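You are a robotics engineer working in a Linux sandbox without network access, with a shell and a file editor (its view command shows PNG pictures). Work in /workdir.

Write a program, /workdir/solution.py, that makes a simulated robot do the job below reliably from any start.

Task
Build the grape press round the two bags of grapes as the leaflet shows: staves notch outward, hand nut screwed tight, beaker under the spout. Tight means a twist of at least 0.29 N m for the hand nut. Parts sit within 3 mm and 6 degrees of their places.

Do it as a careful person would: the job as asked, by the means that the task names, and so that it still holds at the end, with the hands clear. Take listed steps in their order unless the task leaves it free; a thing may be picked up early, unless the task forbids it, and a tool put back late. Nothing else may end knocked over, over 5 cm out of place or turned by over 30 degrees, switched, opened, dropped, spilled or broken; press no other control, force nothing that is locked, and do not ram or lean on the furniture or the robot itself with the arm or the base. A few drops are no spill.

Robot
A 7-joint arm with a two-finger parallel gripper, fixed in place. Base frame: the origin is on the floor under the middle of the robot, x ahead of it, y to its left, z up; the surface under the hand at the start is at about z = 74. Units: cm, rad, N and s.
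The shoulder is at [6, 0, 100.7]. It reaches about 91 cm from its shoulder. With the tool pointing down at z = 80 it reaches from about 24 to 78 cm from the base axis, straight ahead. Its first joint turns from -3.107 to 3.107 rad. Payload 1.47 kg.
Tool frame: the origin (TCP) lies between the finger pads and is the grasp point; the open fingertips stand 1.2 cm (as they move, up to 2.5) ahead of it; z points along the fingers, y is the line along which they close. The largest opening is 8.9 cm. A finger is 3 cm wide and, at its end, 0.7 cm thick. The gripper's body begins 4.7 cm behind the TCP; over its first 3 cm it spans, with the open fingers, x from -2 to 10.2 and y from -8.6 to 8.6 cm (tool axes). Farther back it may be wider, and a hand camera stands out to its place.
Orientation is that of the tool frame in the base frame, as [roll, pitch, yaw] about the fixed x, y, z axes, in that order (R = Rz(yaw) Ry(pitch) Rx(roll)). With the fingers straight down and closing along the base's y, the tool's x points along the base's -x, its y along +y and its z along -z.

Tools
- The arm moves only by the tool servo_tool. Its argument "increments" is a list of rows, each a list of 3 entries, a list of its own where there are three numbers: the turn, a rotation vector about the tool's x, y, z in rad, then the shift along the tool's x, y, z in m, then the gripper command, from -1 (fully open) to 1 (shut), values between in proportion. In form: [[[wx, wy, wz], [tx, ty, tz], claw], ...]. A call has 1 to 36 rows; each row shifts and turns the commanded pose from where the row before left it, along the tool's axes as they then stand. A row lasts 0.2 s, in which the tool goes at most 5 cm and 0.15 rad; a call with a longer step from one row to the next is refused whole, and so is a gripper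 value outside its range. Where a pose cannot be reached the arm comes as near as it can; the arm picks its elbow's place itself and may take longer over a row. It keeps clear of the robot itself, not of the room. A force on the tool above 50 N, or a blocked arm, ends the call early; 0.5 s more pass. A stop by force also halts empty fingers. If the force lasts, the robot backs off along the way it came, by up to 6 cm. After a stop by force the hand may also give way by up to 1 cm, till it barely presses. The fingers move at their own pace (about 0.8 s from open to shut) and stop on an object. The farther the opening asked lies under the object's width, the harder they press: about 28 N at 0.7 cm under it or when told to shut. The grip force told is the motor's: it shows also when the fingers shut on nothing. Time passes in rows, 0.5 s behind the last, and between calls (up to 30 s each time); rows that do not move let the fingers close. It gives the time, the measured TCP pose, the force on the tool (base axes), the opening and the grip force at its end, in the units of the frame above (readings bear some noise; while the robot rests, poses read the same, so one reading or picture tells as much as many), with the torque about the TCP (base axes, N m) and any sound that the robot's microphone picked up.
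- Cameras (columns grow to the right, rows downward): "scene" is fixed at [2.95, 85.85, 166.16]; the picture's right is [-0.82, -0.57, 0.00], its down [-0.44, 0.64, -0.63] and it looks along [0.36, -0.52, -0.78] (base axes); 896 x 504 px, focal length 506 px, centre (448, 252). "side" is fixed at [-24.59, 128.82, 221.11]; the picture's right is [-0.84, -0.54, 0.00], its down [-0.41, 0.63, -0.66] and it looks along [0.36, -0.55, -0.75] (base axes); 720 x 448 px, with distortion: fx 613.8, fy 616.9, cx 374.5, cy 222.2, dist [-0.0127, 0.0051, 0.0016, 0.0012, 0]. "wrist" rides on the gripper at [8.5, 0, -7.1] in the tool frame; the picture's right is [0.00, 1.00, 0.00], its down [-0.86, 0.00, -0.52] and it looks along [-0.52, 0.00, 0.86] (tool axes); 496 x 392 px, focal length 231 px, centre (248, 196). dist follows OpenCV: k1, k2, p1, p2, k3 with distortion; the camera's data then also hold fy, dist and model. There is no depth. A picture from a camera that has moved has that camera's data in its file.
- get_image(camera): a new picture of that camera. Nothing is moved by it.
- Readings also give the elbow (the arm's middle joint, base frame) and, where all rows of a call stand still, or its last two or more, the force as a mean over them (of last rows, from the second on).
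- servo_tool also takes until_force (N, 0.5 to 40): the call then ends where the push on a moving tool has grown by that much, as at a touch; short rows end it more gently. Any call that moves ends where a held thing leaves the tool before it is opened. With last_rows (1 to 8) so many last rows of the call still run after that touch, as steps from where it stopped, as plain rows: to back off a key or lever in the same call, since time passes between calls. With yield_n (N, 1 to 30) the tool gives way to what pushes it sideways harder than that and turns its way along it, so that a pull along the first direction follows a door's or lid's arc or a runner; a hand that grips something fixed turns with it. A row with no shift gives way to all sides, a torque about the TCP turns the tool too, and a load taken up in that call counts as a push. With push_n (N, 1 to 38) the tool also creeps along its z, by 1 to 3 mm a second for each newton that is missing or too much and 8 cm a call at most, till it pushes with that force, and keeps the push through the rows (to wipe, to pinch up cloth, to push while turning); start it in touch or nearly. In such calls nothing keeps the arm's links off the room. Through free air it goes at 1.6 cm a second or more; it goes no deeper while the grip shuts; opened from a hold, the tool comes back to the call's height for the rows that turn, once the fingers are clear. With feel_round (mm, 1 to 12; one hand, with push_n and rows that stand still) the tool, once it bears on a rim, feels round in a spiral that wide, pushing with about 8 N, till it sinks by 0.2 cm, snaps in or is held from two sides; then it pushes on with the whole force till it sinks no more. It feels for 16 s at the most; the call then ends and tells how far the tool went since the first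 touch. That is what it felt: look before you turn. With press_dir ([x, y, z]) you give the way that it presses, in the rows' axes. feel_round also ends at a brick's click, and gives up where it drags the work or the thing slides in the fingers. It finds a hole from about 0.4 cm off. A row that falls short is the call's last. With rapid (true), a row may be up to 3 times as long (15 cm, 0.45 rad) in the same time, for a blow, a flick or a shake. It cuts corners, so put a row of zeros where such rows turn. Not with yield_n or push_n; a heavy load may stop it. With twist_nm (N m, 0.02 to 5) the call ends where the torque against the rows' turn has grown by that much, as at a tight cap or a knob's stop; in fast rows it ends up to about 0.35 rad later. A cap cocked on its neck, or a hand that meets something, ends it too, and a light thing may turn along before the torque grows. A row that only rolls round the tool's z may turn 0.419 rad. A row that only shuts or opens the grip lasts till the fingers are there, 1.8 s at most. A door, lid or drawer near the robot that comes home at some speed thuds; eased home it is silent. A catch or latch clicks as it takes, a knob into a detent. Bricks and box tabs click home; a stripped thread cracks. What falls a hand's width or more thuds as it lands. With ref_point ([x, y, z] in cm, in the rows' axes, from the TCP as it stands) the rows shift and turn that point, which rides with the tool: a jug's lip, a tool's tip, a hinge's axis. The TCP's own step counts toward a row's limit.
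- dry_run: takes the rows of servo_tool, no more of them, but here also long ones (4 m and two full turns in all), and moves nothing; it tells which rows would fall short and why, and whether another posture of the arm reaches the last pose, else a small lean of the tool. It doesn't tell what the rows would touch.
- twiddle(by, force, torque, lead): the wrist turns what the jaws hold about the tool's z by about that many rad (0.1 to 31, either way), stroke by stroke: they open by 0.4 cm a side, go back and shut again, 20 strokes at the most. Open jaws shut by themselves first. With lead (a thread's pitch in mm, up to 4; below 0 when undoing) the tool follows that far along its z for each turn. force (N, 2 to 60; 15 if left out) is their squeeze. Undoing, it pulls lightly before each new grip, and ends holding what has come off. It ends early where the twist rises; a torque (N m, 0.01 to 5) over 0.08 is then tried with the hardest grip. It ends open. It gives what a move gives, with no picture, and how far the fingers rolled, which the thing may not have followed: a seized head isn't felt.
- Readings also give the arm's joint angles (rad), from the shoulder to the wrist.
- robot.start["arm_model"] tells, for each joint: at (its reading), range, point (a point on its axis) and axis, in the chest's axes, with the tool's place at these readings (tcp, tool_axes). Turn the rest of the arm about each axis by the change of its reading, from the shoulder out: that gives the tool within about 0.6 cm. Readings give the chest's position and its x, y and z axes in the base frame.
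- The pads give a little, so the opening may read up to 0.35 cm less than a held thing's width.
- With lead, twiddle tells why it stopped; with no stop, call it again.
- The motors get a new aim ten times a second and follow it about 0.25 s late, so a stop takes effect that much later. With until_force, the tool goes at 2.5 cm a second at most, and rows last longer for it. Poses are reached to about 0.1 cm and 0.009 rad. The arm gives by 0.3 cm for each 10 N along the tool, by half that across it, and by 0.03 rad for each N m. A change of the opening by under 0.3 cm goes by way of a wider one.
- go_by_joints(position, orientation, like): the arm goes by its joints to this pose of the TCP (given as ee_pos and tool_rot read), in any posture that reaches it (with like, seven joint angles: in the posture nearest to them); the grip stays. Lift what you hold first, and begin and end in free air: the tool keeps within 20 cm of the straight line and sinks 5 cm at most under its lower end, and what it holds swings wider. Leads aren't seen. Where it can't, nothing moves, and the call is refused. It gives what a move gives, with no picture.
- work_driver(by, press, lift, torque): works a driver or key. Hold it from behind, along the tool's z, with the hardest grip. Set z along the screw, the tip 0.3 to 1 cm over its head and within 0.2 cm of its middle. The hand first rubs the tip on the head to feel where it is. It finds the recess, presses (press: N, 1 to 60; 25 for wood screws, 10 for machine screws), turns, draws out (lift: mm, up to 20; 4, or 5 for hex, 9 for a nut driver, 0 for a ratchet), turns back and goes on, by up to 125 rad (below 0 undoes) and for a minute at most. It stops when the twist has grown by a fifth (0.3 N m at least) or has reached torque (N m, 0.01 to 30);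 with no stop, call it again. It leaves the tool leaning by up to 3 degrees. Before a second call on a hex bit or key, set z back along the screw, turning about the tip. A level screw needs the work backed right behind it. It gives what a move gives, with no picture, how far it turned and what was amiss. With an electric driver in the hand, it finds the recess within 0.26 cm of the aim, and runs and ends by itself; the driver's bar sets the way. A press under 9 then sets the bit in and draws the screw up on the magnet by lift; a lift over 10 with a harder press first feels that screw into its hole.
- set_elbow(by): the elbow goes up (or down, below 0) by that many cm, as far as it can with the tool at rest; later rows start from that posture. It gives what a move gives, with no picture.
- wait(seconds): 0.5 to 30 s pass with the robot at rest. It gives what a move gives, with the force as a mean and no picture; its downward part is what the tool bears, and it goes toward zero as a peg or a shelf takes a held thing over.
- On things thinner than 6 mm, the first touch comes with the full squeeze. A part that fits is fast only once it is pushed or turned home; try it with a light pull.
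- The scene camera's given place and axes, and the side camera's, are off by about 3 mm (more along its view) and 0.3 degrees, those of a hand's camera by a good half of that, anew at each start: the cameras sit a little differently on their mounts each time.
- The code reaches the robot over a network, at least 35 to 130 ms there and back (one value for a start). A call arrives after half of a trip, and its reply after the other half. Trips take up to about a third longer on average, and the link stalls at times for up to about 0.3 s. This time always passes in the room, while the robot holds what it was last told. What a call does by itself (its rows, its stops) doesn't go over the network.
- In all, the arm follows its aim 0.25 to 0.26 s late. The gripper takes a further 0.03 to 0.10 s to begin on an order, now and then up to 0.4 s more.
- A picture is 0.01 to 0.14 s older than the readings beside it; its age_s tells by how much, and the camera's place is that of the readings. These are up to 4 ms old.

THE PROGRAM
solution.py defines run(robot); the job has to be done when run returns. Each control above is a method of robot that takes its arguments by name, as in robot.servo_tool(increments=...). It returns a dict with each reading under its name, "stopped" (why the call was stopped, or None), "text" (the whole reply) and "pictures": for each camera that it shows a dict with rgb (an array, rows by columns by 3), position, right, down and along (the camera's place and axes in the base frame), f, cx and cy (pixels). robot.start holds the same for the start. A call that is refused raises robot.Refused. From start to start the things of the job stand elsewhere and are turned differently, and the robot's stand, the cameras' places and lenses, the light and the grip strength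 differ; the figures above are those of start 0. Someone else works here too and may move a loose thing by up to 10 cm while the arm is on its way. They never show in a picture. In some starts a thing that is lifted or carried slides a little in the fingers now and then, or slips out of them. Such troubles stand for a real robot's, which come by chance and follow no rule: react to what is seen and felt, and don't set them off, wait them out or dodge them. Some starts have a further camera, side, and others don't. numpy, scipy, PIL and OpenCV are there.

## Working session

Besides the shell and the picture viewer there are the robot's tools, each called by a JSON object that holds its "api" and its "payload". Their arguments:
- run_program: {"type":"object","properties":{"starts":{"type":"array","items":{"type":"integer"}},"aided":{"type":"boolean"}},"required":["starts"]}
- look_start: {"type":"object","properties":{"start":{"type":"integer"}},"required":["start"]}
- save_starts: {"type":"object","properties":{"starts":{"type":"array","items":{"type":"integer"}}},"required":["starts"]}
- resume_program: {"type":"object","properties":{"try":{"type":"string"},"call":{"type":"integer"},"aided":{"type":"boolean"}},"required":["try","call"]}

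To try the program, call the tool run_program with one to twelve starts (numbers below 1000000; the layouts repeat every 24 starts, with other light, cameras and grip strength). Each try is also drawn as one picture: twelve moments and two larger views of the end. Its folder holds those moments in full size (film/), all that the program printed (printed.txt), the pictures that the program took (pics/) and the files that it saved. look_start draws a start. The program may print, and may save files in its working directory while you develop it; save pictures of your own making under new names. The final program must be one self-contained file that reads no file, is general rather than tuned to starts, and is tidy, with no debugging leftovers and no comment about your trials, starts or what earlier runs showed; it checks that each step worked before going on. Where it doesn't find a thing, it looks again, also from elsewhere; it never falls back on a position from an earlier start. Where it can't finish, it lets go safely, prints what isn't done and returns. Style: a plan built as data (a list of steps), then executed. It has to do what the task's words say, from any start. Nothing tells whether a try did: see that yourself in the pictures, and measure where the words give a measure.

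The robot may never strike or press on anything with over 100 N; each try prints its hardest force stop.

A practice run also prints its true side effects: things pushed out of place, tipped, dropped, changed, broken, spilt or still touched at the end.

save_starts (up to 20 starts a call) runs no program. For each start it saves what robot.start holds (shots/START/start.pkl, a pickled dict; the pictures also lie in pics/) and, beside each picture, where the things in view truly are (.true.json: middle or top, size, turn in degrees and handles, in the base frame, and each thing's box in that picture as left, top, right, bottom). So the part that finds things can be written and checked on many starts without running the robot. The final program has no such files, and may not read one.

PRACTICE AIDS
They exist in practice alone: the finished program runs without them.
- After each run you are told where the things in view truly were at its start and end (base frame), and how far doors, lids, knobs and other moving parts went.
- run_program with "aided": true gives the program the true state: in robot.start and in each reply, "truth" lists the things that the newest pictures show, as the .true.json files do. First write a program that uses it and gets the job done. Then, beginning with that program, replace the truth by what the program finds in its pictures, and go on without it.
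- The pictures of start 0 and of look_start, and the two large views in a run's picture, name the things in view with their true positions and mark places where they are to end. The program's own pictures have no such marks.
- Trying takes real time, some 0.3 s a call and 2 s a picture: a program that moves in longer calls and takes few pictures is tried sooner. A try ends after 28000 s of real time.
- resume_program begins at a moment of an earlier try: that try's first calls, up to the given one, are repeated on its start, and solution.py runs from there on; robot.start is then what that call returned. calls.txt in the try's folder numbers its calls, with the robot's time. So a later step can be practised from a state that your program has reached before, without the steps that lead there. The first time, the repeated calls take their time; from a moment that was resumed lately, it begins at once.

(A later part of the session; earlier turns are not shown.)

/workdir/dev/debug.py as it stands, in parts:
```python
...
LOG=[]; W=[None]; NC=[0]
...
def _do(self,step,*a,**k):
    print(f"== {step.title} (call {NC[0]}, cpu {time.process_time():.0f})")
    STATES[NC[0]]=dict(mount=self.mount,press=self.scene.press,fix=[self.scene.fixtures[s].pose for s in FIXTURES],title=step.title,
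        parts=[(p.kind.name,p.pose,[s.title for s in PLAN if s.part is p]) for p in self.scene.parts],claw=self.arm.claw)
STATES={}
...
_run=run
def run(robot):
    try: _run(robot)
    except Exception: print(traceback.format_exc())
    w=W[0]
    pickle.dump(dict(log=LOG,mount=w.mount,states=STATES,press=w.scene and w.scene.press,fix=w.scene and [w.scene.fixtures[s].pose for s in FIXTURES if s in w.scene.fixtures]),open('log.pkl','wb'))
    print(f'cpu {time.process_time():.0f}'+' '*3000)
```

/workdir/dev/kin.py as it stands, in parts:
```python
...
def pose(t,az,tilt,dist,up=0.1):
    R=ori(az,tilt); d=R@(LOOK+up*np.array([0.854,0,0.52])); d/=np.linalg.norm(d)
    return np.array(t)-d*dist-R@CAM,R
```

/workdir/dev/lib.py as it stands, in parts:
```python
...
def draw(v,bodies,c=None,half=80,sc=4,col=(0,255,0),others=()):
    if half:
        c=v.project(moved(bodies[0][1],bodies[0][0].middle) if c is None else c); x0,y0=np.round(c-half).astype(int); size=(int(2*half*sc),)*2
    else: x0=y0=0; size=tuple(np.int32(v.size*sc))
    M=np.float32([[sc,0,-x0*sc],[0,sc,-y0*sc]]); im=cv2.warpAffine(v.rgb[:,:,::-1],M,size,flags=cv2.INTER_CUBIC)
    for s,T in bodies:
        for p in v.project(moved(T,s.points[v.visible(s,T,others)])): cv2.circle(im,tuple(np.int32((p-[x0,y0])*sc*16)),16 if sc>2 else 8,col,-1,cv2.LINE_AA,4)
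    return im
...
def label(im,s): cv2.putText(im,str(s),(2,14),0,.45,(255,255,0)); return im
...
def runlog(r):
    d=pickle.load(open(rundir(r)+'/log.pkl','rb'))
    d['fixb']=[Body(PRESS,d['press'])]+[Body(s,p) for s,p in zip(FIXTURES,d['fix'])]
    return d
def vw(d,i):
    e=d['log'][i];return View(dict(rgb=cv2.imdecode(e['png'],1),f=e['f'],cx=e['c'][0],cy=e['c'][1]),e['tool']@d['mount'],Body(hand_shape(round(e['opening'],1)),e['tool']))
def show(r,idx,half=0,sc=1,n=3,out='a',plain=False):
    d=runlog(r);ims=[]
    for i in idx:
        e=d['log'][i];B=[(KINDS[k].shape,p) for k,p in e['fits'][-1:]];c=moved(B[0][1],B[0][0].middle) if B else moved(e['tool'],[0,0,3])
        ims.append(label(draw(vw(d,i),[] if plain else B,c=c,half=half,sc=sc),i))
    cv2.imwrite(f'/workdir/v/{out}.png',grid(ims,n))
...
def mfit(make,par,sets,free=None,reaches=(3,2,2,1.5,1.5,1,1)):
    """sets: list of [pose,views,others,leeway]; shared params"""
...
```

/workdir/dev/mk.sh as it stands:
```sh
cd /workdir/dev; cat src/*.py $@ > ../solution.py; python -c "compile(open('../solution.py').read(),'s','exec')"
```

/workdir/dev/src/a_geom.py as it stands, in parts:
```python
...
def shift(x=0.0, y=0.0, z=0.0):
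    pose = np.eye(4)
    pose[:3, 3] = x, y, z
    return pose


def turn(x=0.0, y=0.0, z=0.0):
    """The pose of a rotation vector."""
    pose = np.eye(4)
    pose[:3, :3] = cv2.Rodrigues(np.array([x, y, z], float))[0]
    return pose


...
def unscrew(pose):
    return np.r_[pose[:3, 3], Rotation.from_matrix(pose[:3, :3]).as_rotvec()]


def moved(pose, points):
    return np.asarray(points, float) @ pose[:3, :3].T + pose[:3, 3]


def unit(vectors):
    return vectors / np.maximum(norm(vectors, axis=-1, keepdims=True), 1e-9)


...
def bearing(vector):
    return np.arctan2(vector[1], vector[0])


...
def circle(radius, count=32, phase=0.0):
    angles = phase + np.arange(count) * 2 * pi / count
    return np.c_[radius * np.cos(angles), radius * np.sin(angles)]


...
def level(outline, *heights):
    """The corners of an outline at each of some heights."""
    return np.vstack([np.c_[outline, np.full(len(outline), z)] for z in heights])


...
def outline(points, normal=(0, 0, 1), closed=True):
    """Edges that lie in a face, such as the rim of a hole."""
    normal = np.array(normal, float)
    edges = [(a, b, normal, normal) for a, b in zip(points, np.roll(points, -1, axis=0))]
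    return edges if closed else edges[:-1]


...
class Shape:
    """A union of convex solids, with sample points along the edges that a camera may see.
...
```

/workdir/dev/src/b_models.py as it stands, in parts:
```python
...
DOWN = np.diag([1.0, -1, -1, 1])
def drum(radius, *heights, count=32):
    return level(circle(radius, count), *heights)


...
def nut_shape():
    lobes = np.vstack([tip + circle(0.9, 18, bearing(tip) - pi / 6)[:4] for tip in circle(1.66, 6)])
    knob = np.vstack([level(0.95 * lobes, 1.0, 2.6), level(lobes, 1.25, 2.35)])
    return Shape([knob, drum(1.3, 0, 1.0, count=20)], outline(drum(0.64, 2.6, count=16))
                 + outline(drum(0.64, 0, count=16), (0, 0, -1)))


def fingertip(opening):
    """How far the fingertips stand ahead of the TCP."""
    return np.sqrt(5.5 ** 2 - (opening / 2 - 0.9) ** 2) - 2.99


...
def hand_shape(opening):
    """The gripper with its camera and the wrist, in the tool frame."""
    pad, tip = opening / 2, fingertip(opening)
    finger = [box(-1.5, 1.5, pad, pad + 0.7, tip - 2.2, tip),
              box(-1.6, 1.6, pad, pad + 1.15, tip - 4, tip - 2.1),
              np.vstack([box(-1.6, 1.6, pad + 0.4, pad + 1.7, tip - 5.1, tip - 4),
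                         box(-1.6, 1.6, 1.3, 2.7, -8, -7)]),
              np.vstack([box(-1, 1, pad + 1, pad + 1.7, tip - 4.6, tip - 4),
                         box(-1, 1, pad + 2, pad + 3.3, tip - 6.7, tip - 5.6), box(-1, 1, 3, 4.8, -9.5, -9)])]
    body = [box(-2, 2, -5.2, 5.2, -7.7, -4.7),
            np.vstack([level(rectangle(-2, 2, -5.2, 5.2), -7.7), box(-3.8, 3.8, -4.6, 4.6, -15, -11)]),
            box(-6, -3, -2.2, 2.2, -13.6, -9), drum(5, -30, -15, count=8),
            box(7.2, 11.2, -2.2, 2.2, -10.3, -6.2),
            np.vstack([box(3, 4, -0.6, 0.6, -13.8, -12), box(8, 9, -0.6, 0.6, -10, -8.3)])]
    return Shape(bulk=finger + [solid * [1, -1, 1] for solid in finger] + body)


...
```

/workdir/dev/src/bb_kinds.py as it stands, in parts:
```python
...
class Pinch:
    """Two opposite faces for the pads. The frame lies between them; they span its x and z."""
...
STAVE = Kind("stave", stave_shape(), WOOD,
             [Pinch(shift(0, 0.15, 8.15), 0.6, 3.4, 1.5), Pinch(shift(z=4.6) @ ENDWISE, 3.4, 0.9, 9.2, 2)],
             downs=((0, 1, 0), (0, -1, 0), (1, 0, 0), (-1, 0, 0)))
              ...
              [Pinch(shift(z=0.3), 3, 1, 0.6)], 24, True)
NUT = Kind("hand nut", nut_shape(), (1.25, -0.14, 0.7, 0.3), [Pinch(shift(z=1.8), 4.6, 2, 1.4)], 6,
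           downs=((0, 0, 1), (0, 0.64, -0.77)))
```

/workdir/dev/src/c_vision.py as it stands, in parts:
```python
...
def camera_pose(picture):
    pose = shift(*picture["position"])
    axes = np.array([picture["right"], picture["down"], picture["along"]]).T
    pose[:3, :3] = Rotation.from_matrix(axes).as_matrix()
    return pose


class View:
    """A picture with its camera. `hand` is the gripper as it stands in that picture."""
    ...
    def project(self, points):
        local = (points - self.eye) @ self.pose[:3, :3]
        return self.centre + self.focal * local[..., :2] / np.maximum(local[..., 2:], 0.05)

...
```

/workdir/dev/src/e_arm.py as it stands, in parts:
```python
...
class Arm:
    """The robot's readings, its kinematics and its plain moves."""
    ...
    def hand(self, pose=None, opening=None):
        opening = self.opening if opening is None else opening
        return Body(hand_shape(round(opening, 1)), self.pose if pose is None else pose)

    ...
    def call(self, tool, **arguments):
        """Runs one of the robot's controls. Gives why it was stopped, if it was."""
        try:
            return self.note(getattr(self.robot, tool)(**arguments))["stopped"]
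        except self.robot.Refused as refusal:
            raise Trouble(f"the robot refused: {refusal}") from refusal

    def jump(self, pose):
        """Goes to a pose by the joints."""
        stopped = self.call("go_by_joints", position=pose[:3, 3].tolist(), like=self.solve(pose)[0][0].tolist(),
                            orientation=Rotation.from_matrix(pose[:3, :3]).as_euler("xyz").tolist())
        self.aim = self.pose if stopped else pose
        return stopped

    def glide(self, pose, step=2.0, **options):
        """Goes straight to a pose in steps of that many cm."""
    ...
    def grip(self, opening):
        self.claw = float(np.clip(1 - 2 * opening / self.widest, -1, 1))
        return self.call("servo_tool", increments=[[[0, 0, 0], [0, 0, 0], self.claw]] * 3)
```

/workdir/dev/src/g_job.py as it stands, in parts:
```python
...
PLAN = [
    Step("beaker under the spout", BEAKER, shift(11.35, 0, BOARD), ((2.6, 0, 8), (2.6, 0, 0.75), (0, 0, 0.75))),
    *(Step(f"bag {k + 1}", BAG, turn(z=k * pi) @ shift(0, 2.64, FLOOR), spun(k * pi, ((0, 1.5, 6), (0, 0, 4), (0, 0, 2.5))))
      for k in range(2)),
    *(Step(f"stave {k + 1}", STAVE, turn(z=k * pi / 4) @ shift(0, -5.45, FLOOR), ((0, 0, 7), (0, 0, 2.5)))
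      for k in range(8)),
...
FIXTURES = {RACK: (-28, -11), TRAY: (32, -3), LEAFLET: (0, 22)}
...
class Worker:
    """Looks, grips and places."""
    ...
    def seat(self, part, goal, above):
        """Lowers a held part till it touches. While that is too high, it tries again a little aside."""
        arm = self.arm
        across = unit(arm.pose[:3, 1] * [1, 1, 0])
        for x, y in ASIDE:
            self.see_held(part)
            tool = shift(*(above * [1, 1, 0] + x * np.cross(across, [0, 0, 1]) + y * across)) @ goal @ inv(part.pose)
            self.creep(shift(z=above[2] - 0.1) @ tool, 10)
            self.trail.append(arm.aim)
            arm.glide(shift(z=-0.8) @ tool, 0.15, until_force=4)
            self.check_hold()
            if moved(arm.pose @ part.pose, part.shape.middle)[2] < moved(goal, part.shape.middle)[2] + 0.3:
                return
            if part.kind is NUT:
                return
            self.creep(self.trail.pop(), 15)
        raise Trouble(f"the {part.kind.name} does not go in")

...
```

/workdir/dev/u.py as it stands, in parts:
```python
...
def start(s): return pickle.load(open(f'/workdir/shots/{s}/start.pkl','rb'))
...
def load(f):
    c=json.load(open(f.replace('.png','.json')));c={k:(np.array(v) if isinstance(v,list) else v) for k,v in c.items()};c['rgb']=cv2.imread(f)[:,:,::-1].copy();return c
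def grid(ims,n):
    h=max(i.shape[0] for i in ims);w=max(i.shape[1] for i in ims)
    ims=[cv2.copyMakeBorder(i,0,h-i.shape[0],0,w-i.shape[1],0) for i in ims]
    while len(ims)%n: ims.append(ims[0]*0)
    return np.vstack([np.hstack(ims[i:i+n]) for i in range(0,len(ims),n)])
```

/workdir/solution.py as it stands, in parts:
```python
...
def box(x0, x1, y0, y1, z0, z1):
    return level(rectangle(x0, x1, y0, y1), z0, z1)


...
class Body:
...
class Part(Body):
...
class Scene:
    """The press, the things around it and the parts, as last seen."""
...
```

```bash
cd /workdir/dev && cat u.py; python - <<'E'
from lib import *
d=pickle.load(open('/workdir/runs/006_start0/pics.pkl','rb'))
print(type(d), len(d))
for e in (d if isinstance(d,list) else d.items()):
    print([ (type(x).__name__, list(x.keys())[:14] if isinstance(x,dict) else x) for x in e] if not isinstance(e,dict) else list(e.keys()))
    break
E
ls ../runs/006_start0/pics | head -40; ls ../runs/014_start32/film
```

```text
import pickle,cv2,numpy as np,json,glob,os
from scipy.spatial.transform import Rotation as Rot
np.set_printoptions(precision=3,suppress=True,linewidth=160)
def start(s): return pickle.load(open(f'/workdir/shots/{s}/start.pkl','rb'))
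def truth(s):
    T={}
    for f in glob.glob(f'/workdir/shots/{s}/pics/*.true.json'):
        for t in json.load(open(f))['things']: T[(t['name'],tuple(t['centre']))]=t
    return list(T.values())
def ray(c,u,v):
    d=np.array(c['along'])+np.array(c['right'])*(u-c['cx'])/c['f']+np.array(c['down'])*(v-c['cy'])/c.get('fy',c['f'])
    return np.array(c['position'],float),d/np.linalg.norm(d)
def onz(c,u,v,z):
    o,d=ray(c,u,v); return o+d*(z-o[2])/d[2]
def tri(obs):
    A=np.zeros((3,3));b=np.zeros(3)
    for c,u,v in obs:
        o,d=ray(c,u,v);M=np.eye(3)-np.outer(d,d);A+=M;b+=M@o
    return np.linalg.solve(A,b)
def proj(c,P):
    q=(np.array(P,float)-c['position'])@np.array([c['right'],c['down'],c['along']]).T
    return np.stack([c['cx']+c['f']*q[...,0]/q[...,2],c['cy']+c.get('fy',c['f'])*q[...,1]/q[...,2]],-1)
def load(f):
    c=json.load(open(f.replace('.png','.json')));c={k:(np.array(v) if isinstance(v,list) else v) for k,v in c.items()};c['rgb']=cv2.imread(f)[:,:,::-1].copy();return c
def grid(ims,n):
    h=max(i.shape[0] for i in ims);w=max(i.shape[1] for i in ims)
    ims=[cv2.copyMakeBorder(i,0,h-i.shape[0],0,w-i.shape[1],0) for i in ims]
    while len(ims)%n: ims.append(ims[0]*0)
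    return np.vstack([np.hstack(ims[i:i+n]) for i in range(0,len(ims),n)])
<class 'list'> 33
['position', 'right', 'down', 'along', 'f', 'cx', 'cy', 'age_s', 'rgb', 'p', 'R', 'name', 'q', 'opening']
000_scene.json
000_scene.png
000_side.json
000_side.png
000_wrist.json
000_wrist.png
005_wrist.json
005_wrist.png
008_wrist.json
008_wrist.png
012_wrist.json
012_wrist.png
015_wrist.json
015_wrist.png
019_wrist.json
019_wrist.png
022_wrist.json
022_wrist.png
026_wrist.json
026_wrist.png
029_wrist.json
029_wrist.png
033_wrist.json
033_wrist.png
036_wrist.json
036_wrist.png
040_wrist.json
040_wrist.png
046_wrist.json
046_wrist.png
052_wrist.json
052_wrist.png
057_wrist.json
057_wrist.png
063_wrist.json
063_wrist.png
069_wrist.json
069_wrist.png
075_wrist.json
075_wrist.png
00_0s.png
01_67s.png
02_113s.png
03_188s.png
04_294s.png
05_403s.png
06_627s.png
07_816s.png
08_1007s.png
09_1244s.png
10_1459s.png
11_1733s.png
```

```bash
cd /workdir/dev && cat > x_hand.py <<'E'

import pickle
def run(robot):
    arm=Arm(robot); pic=robot.start['pictures']['scene']; C=camera_pose(pic); out=[]
    arm.jump(shift(40,20,112)@DOWN)
    for dist in (36,40,44,48,52,56,60):
        P=moved(C,[0,4,dist]); x=-C[:3,2]; z=P-arm.shoulder; z=unit(z-x*(z@x))
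        T=shift(*P); T[:3,:3]=np.c_[-x,np.cross(z,-x),z]; T=T@shift(z=4)
        try:
            arm.call("go_by_joints", position=T[:3,3].tolist(), orientation=Rotation.from_matrix(T[:3,:3]).as_euler("xyz").tolist(),like=arm.joints.tolist()); arm.aim=T; break
        except Trouble as e: print(dist,e)
    for o in (8.9,5.5,3,0.6):
        arm.grip(o); out.append((robot.get_image(camera='scene')['pictures']['scene'],arm.pose,arm.opening))
    for a in (0.8,1.57):
        print(arm.glide(T@turn(z=a*-np.sign(arm.joints[6])))); out.append((robot.get_image(camera='scene')['pictures']['scene'],arm.pose,arm.opening))
    pickle.dump(out,open('hand.pkl','wb'))
E
sh mk.sh x_hand.py
```

```text
(no output)
```

{"api": "run_program", "payload": {"starts": [32], "aided": true}}

```text
start 32: the program ran to its end; ended at 18 s after 14 calls; force stops 0; side effects: none; picture: runs/015_start32/film.png
truly, at the start (base frame, cm): juice beaker middle [37.4, -23.5, 76.3], turned 125.0 degrees; bag of grapes middle [65.7, 11.4, 76.9], turned 102.0 degrees; half round plate middle [53.9, 2.0, 76.4], turned -90.0 degrees; press block middle [66.6, -11.6, 75.1], turned 92.0 degrees; bag of grapes middle [55.4, -21.1, 76.9], turned 170.0 degrees; half round plate middle [47.2, 1.8, 76.4], turned -93.0 degrees; press block middle [37.3, 14.1, 75.1], turned -167.0 degrees; basket stave middle [37.8, 64.4, 79.7], turned -87.0 degrees; basket stave middle [38.1, 58.2, 79.7], turned -87.0 degrees; basket stave middle [38.5, 52.0, 79.7], turned -87.0 degrees; basket stave middle [38.9, 45.8, 79.7], turned -87.0 degrees; basket stave middle [43.9, 64.7, 79.7], turned -87.0 degrees; basket stave middle [44.3, 58.6, 79.7], turned -87.0 degrees; basket stave middle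 [44.7, 52.4, 79.7], turned -87.0 degrees; basket stave middle [45.1, 46.2, 79.7], turned -87.0 degrees; basket hoop middle [62.2, 59.9, 75.9], turned -74.0 degrees
truly, at the end (base frame, cm): juice beaker middle [37.4, -23.5, 76.3], turned 125.0 degrees; bag of grapes middle [65.7, 11.4, 76.9], turned 102.0 degrees; half round plate middle [53.9, 2.0, 76.4], turned -90.0 degrees; press block middle [66.6, -11.6, 75.1], turned 92.0 degrees; bag of grapes middle [55.4, -21.1, 76.9], turned 170.0 degrees; half round plate middle [47.2, 1.8, 76.4], turned -93.0 degrees; press block middle [37.3, 14.1, 75.1], turned -167.0 degrees; basket stave middle [37.8, 64.4, 79.7], turned -87.0 degrees; basket stave middle [38.1, 58.2, 79.7], turned -87.0 degrees; basket stave middle [38.5, 52.0, 79.7], turned -87.0 degrees; basket stave middle [38.9, 45.8, 79.7], turned -87.0 degrees; basket stave middle [43.9, 64.7, 79.7], turned -87.0 degrees; basket stave middle [44.3, 58.6, 79.7], turned -87.0 degrees; basket stave middle [44.7, 52.4, 79.7], turned -87.0 degrees; basket stave middle [45.1, 46.2, 79.7], turned -87.0 degrees; basket hoop middle [62.2, 59.9, 75.9], turned -74.0 degrees
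None
None
```

```bash
cd /workdir/dev && cat > t9.py <<'E'
from lib import *
d=pickle.load(open('/workdir/runs/015_start32/hand.pkl','rb'));ims=[]
for p,T,o in d:
    v=View(p,camera_pose(p)); s=hand_shape(round(o,1)); c=v.project(moved(T,[0,0,-6])); half=int(12*v.focal/norm(v.eye-T[:3,3])); sc=210/half
    im=draw(v,[],c=moved(T,[0,0,-6]),half=half,sc=sc); im=np.uint8(255*(im/255.)**.6); x0=np.round(c-half)
    for so in s.solids: cv2.polylines(im,[cv2.convexHull(np.int32((v.project(moved(T,so))-x0)*sc))],True,(0,255,0),1)
    ims.append(label(im,o))
cv2.imwrite('/workdir/v/a.png',grid(ims,3))
E
python t9.py
```

```text
(no output)
```

View /workdir/v/a.png

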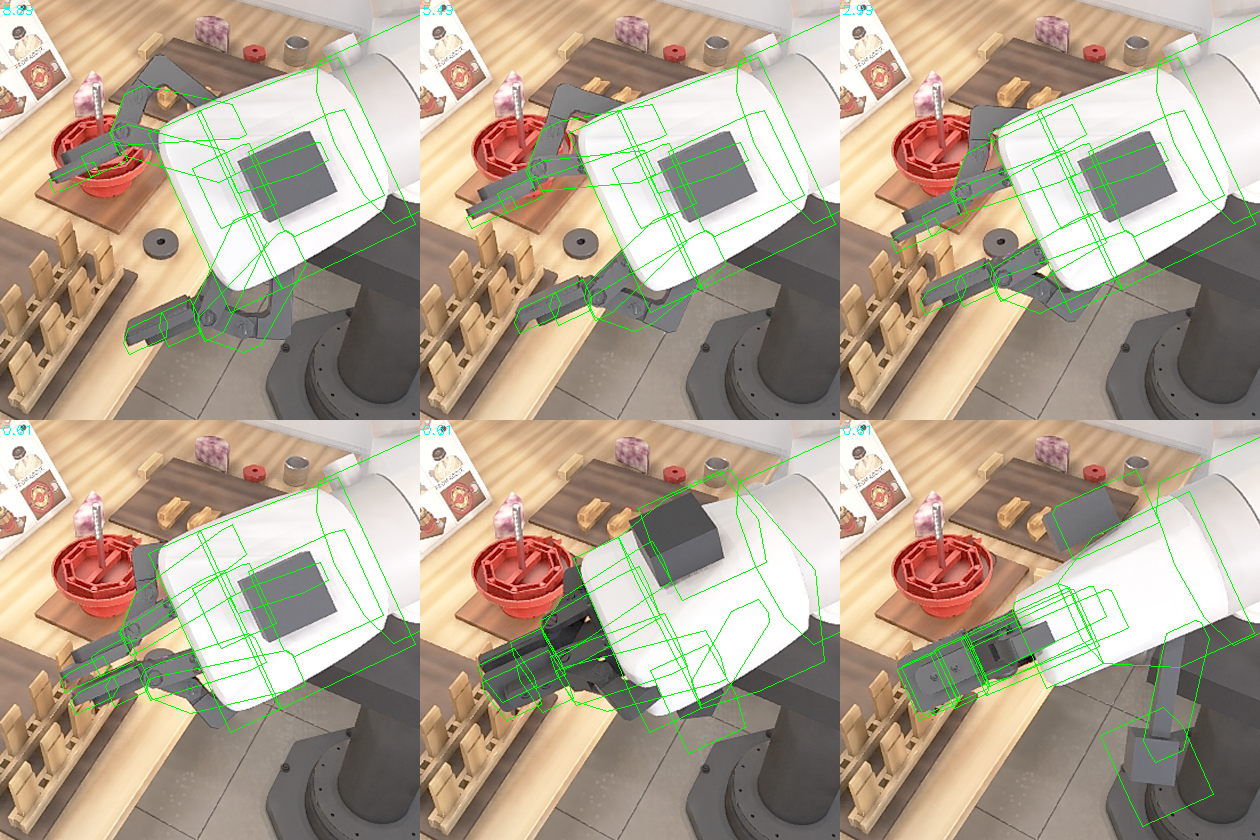

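```bash
cd /workdir/dev && cat > t10.py <<'E'
from lib import *
d=pickle.load(open('/workdir/runs/015_start32/hand.pkl','rb'))
for (p,T,o),px in zip(d,[[(162,55),(291,338),(49,178),(125,330)],[(137,85),(258,329),(47,215),(98,308)],[(132,107),(233,321)],[(134,128),(213,306)]]):
    v=View(p,camera_pose(p)); c=v.project(moved(T,[0,0,-6])); half=int(12*v.focal/norm(v.eye-T[:3,3])); sc=210/half; x0=np.round(c-half)
    r=np.c_[(np.array(px)/sc+x0-v.centre)/v.focal,np.ones(len(px))]@v.pose[:3,:3].T@T[:3,:3]; e=moved(inv(T),v.eye)
    P=e-r*(e[0]+.5)/r[:,:1]; y=abs(P[0,1]-P[1,1])/2; z=P[:2,2].mean(); th=np.arcsin((o/2-.9)/5.5)
    print(o,y,z,P[2:,2],fingertip(o),'a,b',(y-3.5)*np.sin(th)+(z+8.79)*np.cos(th),(y-3.5)*np.cos(th)-(z+8.79)*np.sin(th))
d=runlog('014')
def mk(tip,r,top,low,boss,hole):
    lobes = np.vstack([t + circle(r, 18, bearing(t) - pi / 6)[:4] for t in circle(tip, 6)])
    knob = np.vstack([level(0.95 * lobes, low, top), level(lobes, low+.25, top-.25)])
    return Shape([knob, drum(boss, 0, low, count=20)], outline(drum(hole, top, count=16)))
sets=[[d['log'][i+2]['fits'][-1][1],[vw(d,i+k) for k in range(3)],d['fixb'],(1,1,1,.3,.3,.3)] for i in range(291,310,3)]
print(mfit(mk,dict(tip=1.66,r=.9,top=2.6,low=1.,boss=1.3,hole=.64),sets,['tip','hole','low']))
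for S in sets: print(unscrew(inv(d['press'])@S[0]))
show('014',[291,292,293,309,310,311],half=60,sc=3)
E
python t10.py
```

```text
8.89 8.591439386816244 -7.1158847912805046 [1.379 1.056] 1.2151129592437817 a,b 4.5616356701303715 2.8136980603262898
5.49 7.521859599606792 -5.420333007372344 [2.329 1.905] 2.191310162497512 a,b 4.523567417165206 2.6584484389423313
2.99 6.538263706632427 -4.505495464732157 [] 2.477721188941514 a,b 4.588044206735689 2.556927026883952
0.61 5.381395013013742 -3.990514197125809 [] 2.477721188941514 a,b 4.567785488664728 2.389570441842595
{'tip': 1.748, 'r': 0.9, 'top': 2.6, 'low': 1.187, 'boss': 1.3, 'hole': 0.636} rms 0.32 sup 0.86
{'tip': np.float64(1.748308069439409), 'r': 0.9, 'top': 2.6, 'low': np.float64(1.1871396493720034), 'boss': 1.3, 'hole': np.float64(0.6362914070412037)}
[46.959 -6.384 -0.068  0.033  0.034  1.565]
[46.926 -6.359 -0.035  0.033  0.028  1.564]
[46.848 -6.361 -0.049  0.036  0.035  1.57 ]
[46.762 -6.351 -0.05   0.036  0.035  1.567]
[46.675 -6.323 -0.02   0.041  0.032  1.566]
[46.568 -6.344 -0.033  0.042  0.037  1.565]
[46.492 -6.344 -0.027  0.038  0.038  1.568]
```

View /workdir/v/a.png

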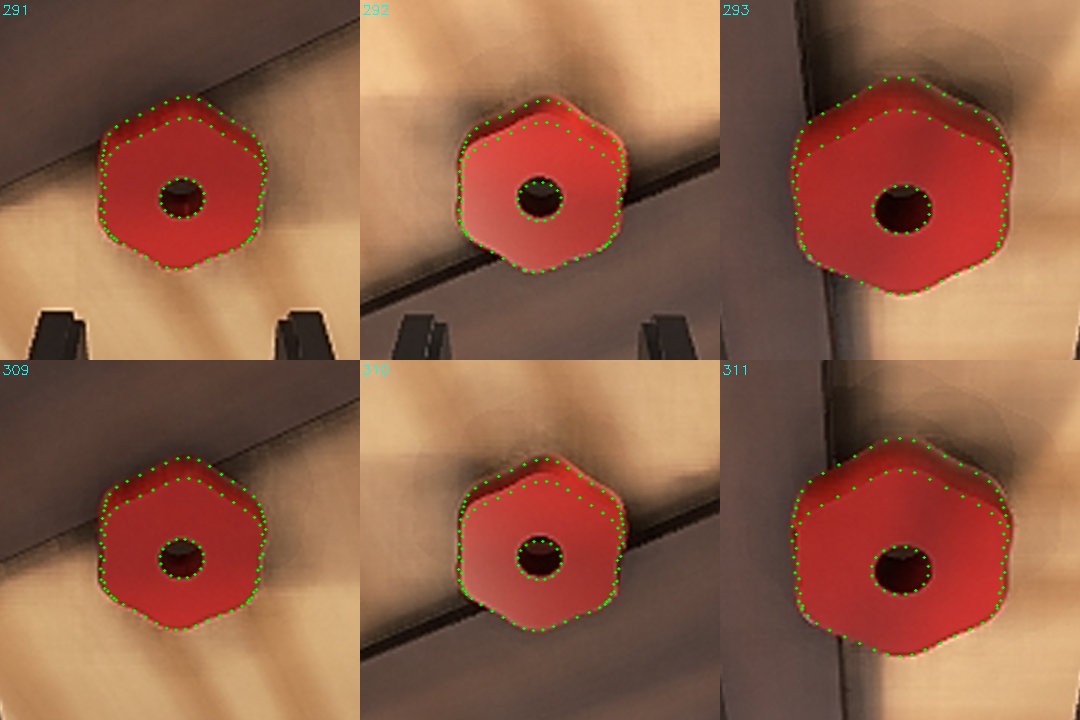

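```bash
cd /workdir && for r in runs/013_* runs/014_* runs/009_start3[6-9] runs/009_start4[0-7]; do echo $r $(stat -c %y $r/solution.py $r/printed.txt $r/film.png $r/pics/000_scene.png| cut -c12-19); done; head -5 runs/014_start32/calls.txt | cut -c1-200; sed -n 1038,1042p runs/014_start32/calls.txt | cut -c1-200
```

```text
runs/013_start32 14:26:47 14:29:27 00:00:00 00:00:00
runs/013_start36 14:26:47 14:29:39 00:00:00 00:00:00
runs/013_start39 14:26:46 14:30:07 00:00:00 00:00:00
runs/014_start32 14:33:20 15:10:12 00:00:00 00:00:00
runs/009_start36 13:42:12 13:42:38 00:00:00 00:00:00
runs/009_start37 13:42:15 13:42:41 00:00:00 00:00:00
runs/009_start38 13:42:16 13:42:40 00:00:00 00:00:00
runs/009_start39 13:42:34 13:42:55 00:00:00 00:00:00
runs/009_start40 13:42:31 13:42:53 00:00:00 00:00:00
runs/009_start41 13:42:30 13:42:55 00:00:00 00:00:00
runs/009_start42 13:41:48 13:42:12 00:00:00 00:00:00
runs/009_start43 13:41:50 13:42:13 00:00:00 00:00:00
runs/009_start44 13:42:33 13:42:57 00:00:00 00:00:00
runs/009_start45 13:42:15 13:42:38 00:00:00 00:00:00
runs/009_start46 13:41:47 13:42:14 00:00:00 00:00:00
runs/009_start47 13:41:49 13:42:13 00:00:00 00:00:00
1 0.8 s servo_tool
2 2.8 s go_by_joints
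3 2.9 s get_image
4 4.9 s go_by_joints
5 4.9 s get_image
1038 1581.3 s get_image
1039 1586.5 s go_by_joints
1040 1586.6 s get_image
1041 1592.4 s go_by_joints
1042 1592.5 s get_image
```

```bash
cd /workdir/dev && python - <<'E'
p='src/b_models.py'; s=open(p).read()
old=s[s.index("              np.vstack([box(-1, 1, pad + 1,"):s.index("    body = [box(-2, 2, -5.2")]
s=s.replace(old,'''              level([(pad + 1.2, tip - 4.1), (pad + 3, tip - 5.3), (5.3 + 0.8 * pad, tip - 6.3 - 0.4 * pad),
                     (5.2 + 0.8 * pad, tip - 6.8 - 0.4 * pad), (4.5, -9.5)], -0.8, 0.8)[:, [2, 0, 1]]]
''')
s=s.replace("for tip in circle(1.66, 6)","for tip in circle(1.75, 6)")
open(p,'w').write(s)
p='src/bb_kinds.py'; s=open(p).read()
s=s.replace('''[Pinch(shift(z=1.8), 4.6, 2, 1.4)], 6,
           downs''','''
           [Pinch(shift(z=1.8) @ turn(z=k * pi / 6), 5.4, 1.5, 1.4) for k in range(2)], 6,
           downs''').replace("0.7, 0.3), \n","0.7, 0.3),\n")
open(p,'w').write(s)
p='src/g_job.py'; s=open(p).read()
s=s.replace("0.15, until_force=4)","0.15, until_force=12 if part.kind is STAVE else 4)")
open(p,'w').write(s)
p='debug.py'; s=open(p).read()
s=s.replace("dict(log=LOG,","dict(start={k:v for k,v in robot.start.items() if k in ('arm_model','chest position','chest axes')},log=LOG,")
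s=s.replace("claw=self.arm.claw)","claw=self.arm.claw,aim=self.arm.aim)")
s=s.replace('''def run(robot):
    try: _run(robot)''','''RESUME=None
def resume(robot):
    import base64
    call,start,st=pickle.loads(base64.b64decode(RESUME)); NC[0]=call
    for k,v in start.items(): robot.start.setdefault(k,v)
    robot.start.setdefault('pictures',{})
    KN={s.kind.name:s.kind for s in PLAN}
    def stock(self):
        self.mount=st['mount']; self.scene=Scene(st['press']); self.arm.claw=st['claw']; self.arm.aim=st['aim']
        for s,p in zip(FIXTURES,st['fix']): self.scene.fixtures[s]=Body(s,p)
        for k,p,titles in st['parts']:
            part=Part(KN[k],p); self.scene.parts.append(part)
            for s in PLAN:
                if s.title in titles: s.part=part
    Worker.take_stock=stock
    do=Worker.do; skip=[s.title for s in PLAN]; skip=skip[:skip.index(st['title'])]
    Worker.do=lambda self,step,*a:skip.remove(step.title) if step.title in skip else do(self,step,*a)
def run(robot):
    if RESUME: resume(robot)
    try: _run(robot)''')
open(p,'w').write(s)
open('mkr.py','w').write('''from lib import *
import base64,os
d=runlog(sys.argv[1]); call=[c for c,s in d['states'].items() if s['title']==sys.argv[2]][0]
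os.system('sh mk.sh debug.py')
open('../solution.py','a').write('RESUME=%r\\n'%base64.b64encode(pickle.dumps((call,d['start'],d['states'][call]))))
print('resume at call',call)
''')
E
sh mk.sh debug.py; cat t8.py
```

```text
from lib import *
F=pickle.load(open('fix.pkl','rb'))
t=time.time();print({k:len(v.grips[0]) for k,v in KINDS.items()},time.time()-t)
for s in map(int,sys.argv[1:]):
    class R: start=start(s%24)
    arm=Arm(R);T=pickle.load(open(glob.glob(f'/workdir/runs/00[89]_start{s}/survey.pkl')[0],'rb'))['press'];sc=Scene(T)
    for n,sh in (('rack',RACK),('tray',TRAY),('leaf',LEAFLET)): sc.fixtures[sh]=Body(sh,F[s][n])
    sc.parts=[Part(KINDS[n],p) for n,p in pickle.load(open(f'/tmp/parts{s}.pkl','rb'))];done=[];txt=f'{s} '
    for st in PLAN:
        t=time.time();L=[p for p in sc.parts if p.kind is st.kind and p not in done]
        if not L: continue
        p=L[0];way=np.array(st.way)@T[:3,:3].T
        a=Holds(arm,sc,p,p.pose);b=Holds(arm,sc,p,T@st.place,way,False);g=shared_grip(a,b)
        if len(sys.argv)==2:
            if g is not None:
                G=st.kind.grips[0][g];print(st.title,'w',a.widths[g],'tip',moved(G,[0,0,fingertip(a.widths[g]-.3)]).round(2),'z',G[:3,2].round(2),'x',G[:3,0].round(2),'cost',round(a.grip_cost[g],2),a.cost[:,g].min().round(2),b.cost[:,g].min().round(2),'n',(a.openings>0).sum(),(b.openings>0).sum(),round(time.time()-t,1))
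            else: print(st.title,'NONE',round(time.time()-t,1))
        elif g is None or shared_costs(a,b)[g]>3.5: txt+=f"{st.title}:{'NONE' if g is None else shared_costs(a,b)[g].round(1)}({time.time()-t:.0f}s) "
        p.pose=T@st.place;done.append(p)
    print(txt,flush=True)
```

{"api": "run_program", "payload": {"starts": [32,36,29,39], "aided": true}}

```text
start 32: the program ran to its end; ended at 309 s after 183 calls; force stops 0; side effects: press stave6 is still touched; picture: runs/016_start32/film.png
truly, at the start (base frame, cm): juice beaker middle [37.4, -23.5, 76.3], turned 125.0 degrees; bag of grapes middle [65.7, 11.4, 76.9], turned 102.0 degrees; half round plate middle [53.9, 2.0, 76.4], turned -90.0 degrees; press block middle [66.6, -11.6, 75.1], turned 92.0 degrees; bag of grapes middle [55.4, -21.1, 76.9], turned 170.0 degrees; half round plate middle [47.2, 1.8, 76.4], turned -93.0 degrees; press block middle [37.3, 14.1, 75.1], turned -167.0 degrees; basket stave middle [37.8, 64.4, 79.7], turned -87.0 degrees; basket stave middle [38.1, 58.2, 79.7], turned -87.0 degrees; basket stave middle [38.5, 52.0, 79.7], turned -87.0 degrees; basket stave middle [38.9, 45.8, 79.7], turned -87.0 degrees; basket stave middle [43.9, 64.7, 79.7], turned -87.0 degrees; basket stave middle [44.3, 58.6, 79.7], turned -87.0 degrees; basket stave middle [44.7, 52.4, 79.7], turned -87.0 degrees; basket stave middle [45.1, 46.2, 79.7], turned -87.0 degrees; basket hoop middle [62.2, 59.9, 75.9], turned -74.0 degrees
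truly, at the end (base frame, cm): juice beaker middle [51.5, 16.4, 77.5], turned 84.0 degrees; bag of grapes middle [54.2, 27.9, 84.1], turned -90.0 degrees; half round plate middle [53.9, 2.0, 76.4], turned -90.0 degrees; press block middle [66.6, -11.6, 75.1], turned 92.0 degrees; bag of grapes middle [48.7, 27.9, 84.1], turned 89.0 degrees; half round plate middle [47.2, 1.8, 76.4], turned -93.0 degrees; press block middle [37.3, 14.1, 75.1], turned -167.0 degrees; basket stave middle [37.8, 64.4, 79.7], turned -87.0 degrees; basket stave middle [38.1, 58.2, 79.7], turned -87.0 degrees; basket stave middle [38.5, 52.0, 79.7], turned -87.0 degrees; basket stave middle [47.6, 24.0, 85.8], turned -45.0 degrees; basket stave middle [43.9, 64.7, 79.7], turned -87.0 degrees; basket stave middle [44.3, 58.6, 79.7], turned -87.0 degrees; basket stave middle [51.5, 22.4, 92.8], turned 0.0 degrees; basket stave middle [46.0, 27.8, 85.8], turned -90.0 degrees; basket hoop middle [62.2, 59.9, 75.9], turned -74.0 degrees

start 36: the program ran to its end; ended at 1182 s after 576 calls; force stops 0; side effects: none; picture: runs/016_start36/film.png
truly, at the start (base frame, cm): juice beaker middle [26.8, -16.4, 76.3], turned -46.0 degrees; bag of grapes middle [59.6, -19.5, 78.0], turned 53.0 degrees; half round plate middle [51.6, 4.0, 76.4], turned 171.0 degrees; press block middle [63.5, -6.8, 75.1], turned 83.0 degrees; bag of grapes middle [33.7, -28.2, 76.9], turned 144.0 degrees; half round plate middle [49.8, -14.6, 76.4], turned -88.0 degrees; press block middle [40.2, -18.0, 76.2], turned -106.0 degrees; basket stave middle [34.5, 62.8, 79.7], turned -106.0 degrees; basket stave middle [32.7, 56.9, 79.7], turned -106.0 degrees; basket stave middle [30.9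, 51.0, 79.7], turned -106.0 degrees; basket stave middle [29.2, 45.0, 79.7], turned -106.0 degrees; basket stave middle [40.4, 61.1, 79.7], turned -106.0 degrees; basket stave middle [38.6, 55.1, 79.7], turned -106.0 degrees; basket stave middle [36.9, 49.2, 79.7], turned -106.0 degrees; basket stave middle [35.1, 43.3, 79.7], turned -106.0 degrees; basket hoop middle [56.4, 55.6, 75.9], turned -61.0 degrees
truly, at the end (base frame, cm): juice beaker middle [46.5, 11.5, 77.5], turned -86.0 degrees; bag of grapes middle [49.3, 22.9, 84.1], turned -89.0 degrees; half round plate middle [49.4, 22.8, 88.3], turned -90.0 degrees; press block middle [46.6, 21.1, 90.7], turned 180.0 degrees; bag of grapes middle [43.8, 22.8, 84.1], turned 89.0 degrees; half round plate middle [43.7, 22.8, 88.3], turned 90.0 degrees; press block middle [46.5, 24.8, 90.7], turned 0.0 degrees; basket stave middle [42.7, 26.7, 85.8], turned -135.0 degrees; basket stave middle [50.4, 26.7, 85.8], turned 135.0 degrees; basket stave middle [50.4, 19.0, 85.8], turned 45.0 degrees; basket stave middle [42.6, 19.0, 85.8], turned -45.0 degrees; basket stave middle [46.5, 28.3, 85.8], turned -180.0 degrees; basket stave middle [52.0, 22.8, 85.8], turned 90.0 degrees; basket stave middle [46.5, 17.4, 85.8], turned 0.0 degrees; basket stave middle [41.0, 22.8, 85.8], turned -90.0 degrees; basket hoop middle [46.5, 22.9, 89.2], turned -90.0 degrees

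start 29: the program ran to its end; ended at 1243 s after 691 calls; force stops 0; side effects: none; picture: runs/016_start29/film.png
truly, at the start (base frame, cm): juice beaker middle [40.3, 9.5, 77.4], turned -71.0 degrees; bag of grapes middle [67.8, -2.2, 76.9], turned 17.0 degrees; half round plate middle [53.9, 7.0, 76.4], turned -90.0 degrees; press block middle [59.8, -3.8, 76.2], turned 95.0 degrees; bag of grapes middle [53.2, -15.2, 76.9], turned 19.0 degrees; half round plate middle [53.9, -5.4, 76.4], turned -90.0 degrees; press block middle [66.6, -10.3, 75.1], turned -110.0 degrees; basket stave middle [36.7, 67.1, 79.7], turned -83.0 degrees; basket stave middle [37.5, 61.0, 79.7], turned -83.0 degrees; basket stave middle [38.2, 54.8, 79.7], turned -83.0 degrees; basket stave middle [38.9, 48.7, 79.7], turned -83.0 degrees; basket stave middle [42.9, 67.9, 79.7], turned -83.0 degrees; basket stave middle [43.6, 61.7, 79.7], turned -83.0 degrees; basket stave middle [44.3, 55.5, 79.7], turned -83.0 degrees; basket stave middle [45.1, 49.4, 79.7], turned -83.0 degrees; basket hoop middle [54.5, 68.4, 75.9], turned 119.0 degrees
truly, at the end (base frame, cm): juice beaker middle [51.5, 21.5, 77.5], turned -176.0 degrees; bag of grapes middle [54.2, 32.7, 84.1], turned -93.0 degrees; half round plate middle [54.4, 32.8, 88.3], turned -90.0 degrees; press block middle [51.5, 31.1, 90.7], turned -180.0 degrees; bag of grapes middle [48.8, 32.8, 84.1], turned 90.0 degrees; half round plate middle [48.6, 32.8, 88.3], turned 90.0 degrees; press block middle [51.5, 34.7, 90.7], turned 0.0 degrees; basket stave middle [47.6, 36.7, 85.8], turned -135.0 degrees; basket stave middle [55.3, 36.7, 85.8], turned 135.0 degrees; basket stave middle [55.4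, 29.0, 85.8], turned 45.0 degrees; basket stave middle [47.6, 29.0, 85.8], turned -45.0 degrees; basket stave middle [51.5, 38.3, 85.8], turned 180.0 degrees; basket stave middle [57.0, 32.8, 85.8], turned 90.0 degrees; basket stave middle [51.5, 27.4, 85.8], turned 0.0 degrees; basket stave middle [46.0, 32.8, 85.8], turned -90.0 degrees; basket hoop middle [51.5, 32.8, 89.2], turned 90.0 degrees

start 39: the program ran to its end; ended at 1157 s after 590 calls; force stops 0; side effects: none; picture: runs/016_start39/film.png
truly, at the start (base frame, cm): juice beaker middle [27.8, -24.0, 76.3], turned -54.0 degrees; bag of grapes middle [58.7, -40.1, 76.9], turned -122.0 degrees; half round plate middle [36.0, -47.3, 76.4], turned -135.0 degrees; press block middle [41.9, -14.8, 75.1], turned -11.0 degrees; bag of grapes middle [38.0, -54.5, 78.0], turned 62.0 degrees; half round plate middle [22.1, -50.5, 76.4], turned 42.0 degrees; press block middle [13.3, -58.0, 75.1], turned 73.0 degrees; basket stave middle [68.7, 6.8, 79.7], turned -138.0 degrees; basket stave middle [64.1, 2.6, 79.7], turned -138.0 degrees; basket stave middle [59.4, -1.5, 79.7], turned -138.0 degrees; basket stave middle [54.8, -5.6, 79.7], turned -138.0 degrees; basket stave middle [72.8, 2.2, 79.7], turned -138.0 degrees; basket stave middle [68.2, -2.0, 79.7], turned -138.0 degrees; basket stave middle [63.6, -6.1, 79.7], turned -138.0 degrees; basket stave middle [59.0, -10.2, 79.7], turned -138.0 degrees; basket hoop middle [79.8, -8.8, 75.9], turned 23.0 degrees
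truly, at the end (base frame, cm): juice beaker middle [44.5, -35.4, 77.5], turned -119.0 degrees; bag of grapes middle [54.4, -29.4, 84.1], turned -138.0 degrees; half round plate middle [54.4, -29.4, 88.3], turned -135.0 degrees; press block middle [51.3, -28.5, 90.7], turned 135.0 degrees; bag of grapes middle [50.6, -25.4, 84.1], turned 46.0 degrees; half round plate middle [50.6, -25.5, 88.3], turned 45.0 degrees; press block middle [53.8, -26.0, 90.7], turned 135.0 degrees; basket stave middle [52.5, -21.9, 85.8], turned -180.0 degrees; basket stave middle [58.0, -27.4, 85.8], turned 90.0 degrees; basket stave middle [52.6, -32.8, 85.8], turned 0.0 degrees; basket stave middle [47.1, -27.4, 85.8], turned -90.0 degrees; basket stave middle [56.4, -23.5, 85.8], turned 135.0 degrees; basket stave middle [56.4, -31.2, 85.8], turned 45.0 degrees; basket stave middle [48.7, -31.2, 85.8], turned -45.0 degrees; basket stave middle [48.7, -23.5, 85.8], turned -135.0 degrees; basket hoop middle [52.6, -27.3, 89.2], turned 45.0 degrees
```

```bash
cd /workdir; for s in 32 36 29 39; do echo "=== $s"; grep -E "^==|!!|^cpu" runs/016_start$s/printed.txt | cut -c1-120 | sed -E 's/== (.*) \(call ([0-9]+), cpu ([0-9]+)\)/\1@\2\/\3/' | tr -s ' ' | tr '\n' ' '; echo; done; tail -28 runs/016_start32/printed.txt | cut -c1-200; sed -n '/== hand nut/,$p' runs/016_start36/printed.txt | cut -c1-620 | tail -n +12
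```

```text
=== 32
beaker under the spout@23/24 bag 1@50/26 bag 2@79/34 stave 1@109/41 stave 2@134/43 stave 3@160/46  !! Trouble the stave sits askew in the fingers  !! Trouble there is no place to put the stave down  !! Trouble there is no place to put the stave down  !! Trouble there is no place to put the stave down  !! Trouble there is no place to put the stave down  !! Trouble there is no place to put the stave down  !! Trouble there is no place to put the stave down  !! Trouble it did not work out in several attempts cpu 50  
=== 36
beaker under the spout@23/23 bag 1@50/25 bag 2@77/32 stave 1@109/39 stave 2@134/41 stave 3@160/44 stave 4@188/47 stave 5@224/50 stave 6@250/52 stave 7@275/53 stave 8@300/55 hoop@331/58 half plate 1@357/67 half plate 2@388/70  !! Trouble the plate is not where it was  !! Trouble the plate is not where it was block 1@437/77 block 2@466/80 disc@494/83 washer@520/85 hand nut@550/88 cpu 89  
=== 29
beaker under the spout@23/33 bag 1@54/36 bag 2@108/42  !! Trouble the bag sits askew in the fingers  !! Trouble the part slipped out of the fingers stave 1@178/62 stave 2@203/64 stave 3@231/67 stave 4@259/69 stave 5@287/72 stave 6@315/74 stave 7@340/77 stave 8@365/79 hoop@390/82 half plate 1@441/102 half plate 2@470/105 block 1@502/108 block 2@529/111 disc@557/113  !! Trouble the part slipped out of the fingers washer@630/125  !! Trouble the part slipped out of the fingers  !! Trouble the hand cannot get at the washer  !! Trouble the hand cannot get at the washer  !! Trouble the hand cannot get at the washer  !! Trouble the hand cannot get at the washer  !! Trouble the hand cannot get at the washer  !! Trouble the hand cannot get at the washer  !! Trouble it did not work out in several attempts cpu 177  
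=== 39
beaker under the spout@23/24 bag 1@50/26 bag 2@78/34 stave 1@107/40 stave 2@138/43 stave 3@164/46 stave 4@191/49 stave 5@219/52  !! Trouble the part slipped out of the fingers stave 6@263/55 stave 7@290/57 stave 8@315/59 hoop@340/61 half plate 1@368/67 half plate 2@400/71 block 1@429/74  !! Trouble the block is not where it was  !! Trouble the block is not where it was block 2@479/80 disc@507/83 washer@538/85 hand nut@564/87 cpu 88  
stave 3: there is no place to put the stave down
  #181 PIC 59
    held: change [0.002, -0.001, 0.006, 0.001, -0.001, 0.002] [0.75 0.75] [5.38 0.23 14.55] u8,-30 y89.6
  !! Trouble there is no place to put the stave down
stave 3: there is no place to put the stave down
  #182 PIC 60
    held: change [0.0, -0.001, 0.0, 0.001, 0.0, 0.001] [0.75 0.75] [5.38 0.23 14.55] u8,-30 y89.5
  !! Trouble there is no place to put the stave down
stave 3: there is no place to put the stave down
  #183 PIC 61
    held: change [0.003, -0.001, 0.011, 0.001, -0.001, 0.001] [0.76 0.76] [5.37 0.22 14.53] u8,-29 y89.4
  !! Trouble there is no place to put the stave down
stave 3: there is no place to put the stave down
  !! Trouble it did not work out in several attempts
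Traceback (most recent call last):
  File "solution.py", line 1652, in run
    try: _run(robot)
         ~~~~^^^^^^^
  File "solution.py", line 1576, in run
    worker.do(step)
    ~~~~~~~~~^^^^^^
  File "solution.py", line 1592, in g
    r=f(self,*a,**k)
  File "solution.py", line 1569, in do
    raise Trouble("it did not work out in several attempts")
<run_path>.Trouble: it did not work out in several attempts

cpu 50                                                                                                                                                                                                  
    settle hand nut: [48.85 3.00 -0.00] u-0,0 y-167.8 trust 0.79 moved [0.17 0.02] each [0.69 0.81 0.81]
  #559 servo9 u6 t1012 T[48.87 3.03 2.65] u1,2v y12.0 F[ 0.3 -0.5 -0.5] o7.0  
  #560 servo3  t1014 T[48.87 3.03 2.67] u1,1v y12.0 F[-0.4  0.7 -0.5] o5.29  
  #561 servo9 u12 t1016 L[48.82 2.94 3.81] u0,-1 y-168.0 F[-0.2  0.5 -1.6] o5.29  
  #562 PIC 171
    held: change [-0.002, -0.004, 0.068, 0.002, 0.001, -0.0] [0.86 0.86] [48.82 2.95 3.74] u-1,-3 y-168.0
  #563 go_by  t1018 L[48.76 2.90 8.57] u-1,-4 y-167.9 F[-0.3  0.1 -1.1] o5.29  
  #564 go_by  t1020 L[0.09 0.06 23.32] u-4,2 y-59.9 F[-0.2 -0.1 -0.9] o5.29  
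  #565 PIC 172
    held: change [-0.003, 0.002, 0.006, -0.001, 0.005, 0.0] [0.86 0.86] [0.09 0.06 23.31] u-3,-3 y-59.9
  #566 servo4 u6 t1023 L[0.09 0.08 21.52] u-3,-3 y-59.9 F[ 0.4  0.2 -1.8] o5.29  
  #567 PIC 173
    held: change [-0.003, 0.0, -0.001, -0.001, -0.002, -0.0] [0.87 0.87] [0.10 0.08 21.52] u-4,-2 y-59.9
  #568 servo1 u10 t1024 L[-0.07 -0.02 21.43] u0,3 y-59.9 F[ 0.6  1.1 -1.3] o5.29  
  #569 servo18 u4 t1026 L[0.01 0.00 20.55] u1,1 y-59.9 F[ 0.2 -0.7 -0.3] o5.29 STOP stopped in row 8: touch 
  #570 PIC 174
  #571 twidd b20 l3 t0.4 t1088 L[-0.03 0.03 20.08] u1,-8 y149.6 F[ 0.7 -0.1  0.1] o6.61  {'fingers rolled': 18.326, 'strokes': 7}
time_s: 1087.5
ee_pos: [46.48, 22.83, 96.83]
tool_rot: [-3.135, 0.009, -2.103]
ft_force: [0.7, -0.1, 0.1]
mean force: [0.01, -0.05, 0.51]
wrist_torque: [0.0, -0.03, 0.02]
opening: 6.61
finger_force: 0.1
joint angles: [0.253, -0.024, 0.258, 2.066, 0.005, 1.086, 2.613]
elbow: [9.85, 2.42, 130.17]
chest position: [0.02, 0.0, 100.71]
chest axes: [[1.0, 0.0, 0.0], [0.0, 1.0, 0.0], [0.0, 0.0, 1.0]]
fingers rolled: 18.326
strokes: 7
  #572 PIC 175
  #573 twidd b20 l3 t0.4 t1148 L[-0.02 0.03 19.69] u-5,-5 y149.2 F[0.2 0.  0.3] o6.61  {'fingers rolled': 15.708, 'strokes': 6}
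time_s: 1148.2
ee_pos: [46.49, 22.83, 96.44]
tool_rot: [-3.135, 0.002, -2.11]
ft_force: [0.2, 0.0, 0.3]
mean force: [0.11, -0.05, 0.02]
wrist_torque: [0.0, -0.01, 0.02]
opening: 6.61
finger_force: 0.1
joint angles: [0.246, -0.016, 0.269, 2.066, -0.002, 1.086, 2.625]
elbow: [10.3, 2.83, 130.22]
chest position: [0.02, 0.0, 100.71]
chest axes: [[1.0, 0.0, 0.0], [0.0, 1.0, 0.0], [0.0, 0.0, 1.0]]
fingers rolled: 15.708
strokes: 6
  #574 PIC 176
  #575 twidd b20 l3 t0.4 t1182 L[-0.03 0.06 19.64] u10,-18 y-50.4 F[-0.1 -0.1  0.6] o6.64 STOP the twist at the wrist rose to the torque asked for {'fingers rolled': 4.084, 'strokes': 4}
time_s: 1182.0
ee_pos: [46.54, 22.86, 96.39]
tool_rot: [3.138, -0.017, 0.689]
ft_force: [-0.1, -0.1, 0.6]
mean force: [0.18, 0.42, 0.12]
wrist_torque: [-0.01, 0.0, -0.01]
opening: 6.64
finger_force: 0.0
joint angles: [0.264, -0.023, 0.248, 2.079, 0.005, 1.066, -0.18]
elbow: [9.84, 2.45, 129.85]
chest position: [0.02, 0.0, 100.71]
chest axes: [[1.0, 0.0, 0.0], [0.0, 1.0, 0.0], [0.0, 0.0, 1.0]]
fingers rolled: 4.084
strokes: 4
stopped: the twist at the wrist rose to the torque asked for
  #576 PIC 177
Traceback (most recent call last):
  File "solution.py", line 1652, in run
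    try: _run(robot)
         ~~~~^^^^^^^
  File "solution.py", line 1576, in run
    worker.do(step)
    ~~~~~~~~~^^^^^^
  File "solution.py", line 1592, in g
    r=f(self,*a,**k)
  File "solution.py", line 1565, in do
    self.bring(step.part, step, views)
    ~~~~~~~~~~^^^^^^^^^^^^^^^^^^^^^^^^
  File "solution.py", line 1527, in bring
    self.put(part, end.body.pose, end.way)
    ~~~~~~~~^^^^^^^^^^^^^^^^^^^^^^^^^^^^^^
  File "solution.py", line 1498, in put
    raise SystemError
SystemError

cpu 89                                                                                                                                                                                                                                                                                                                                                                                                                                                                                                                                                                                                                                      
```

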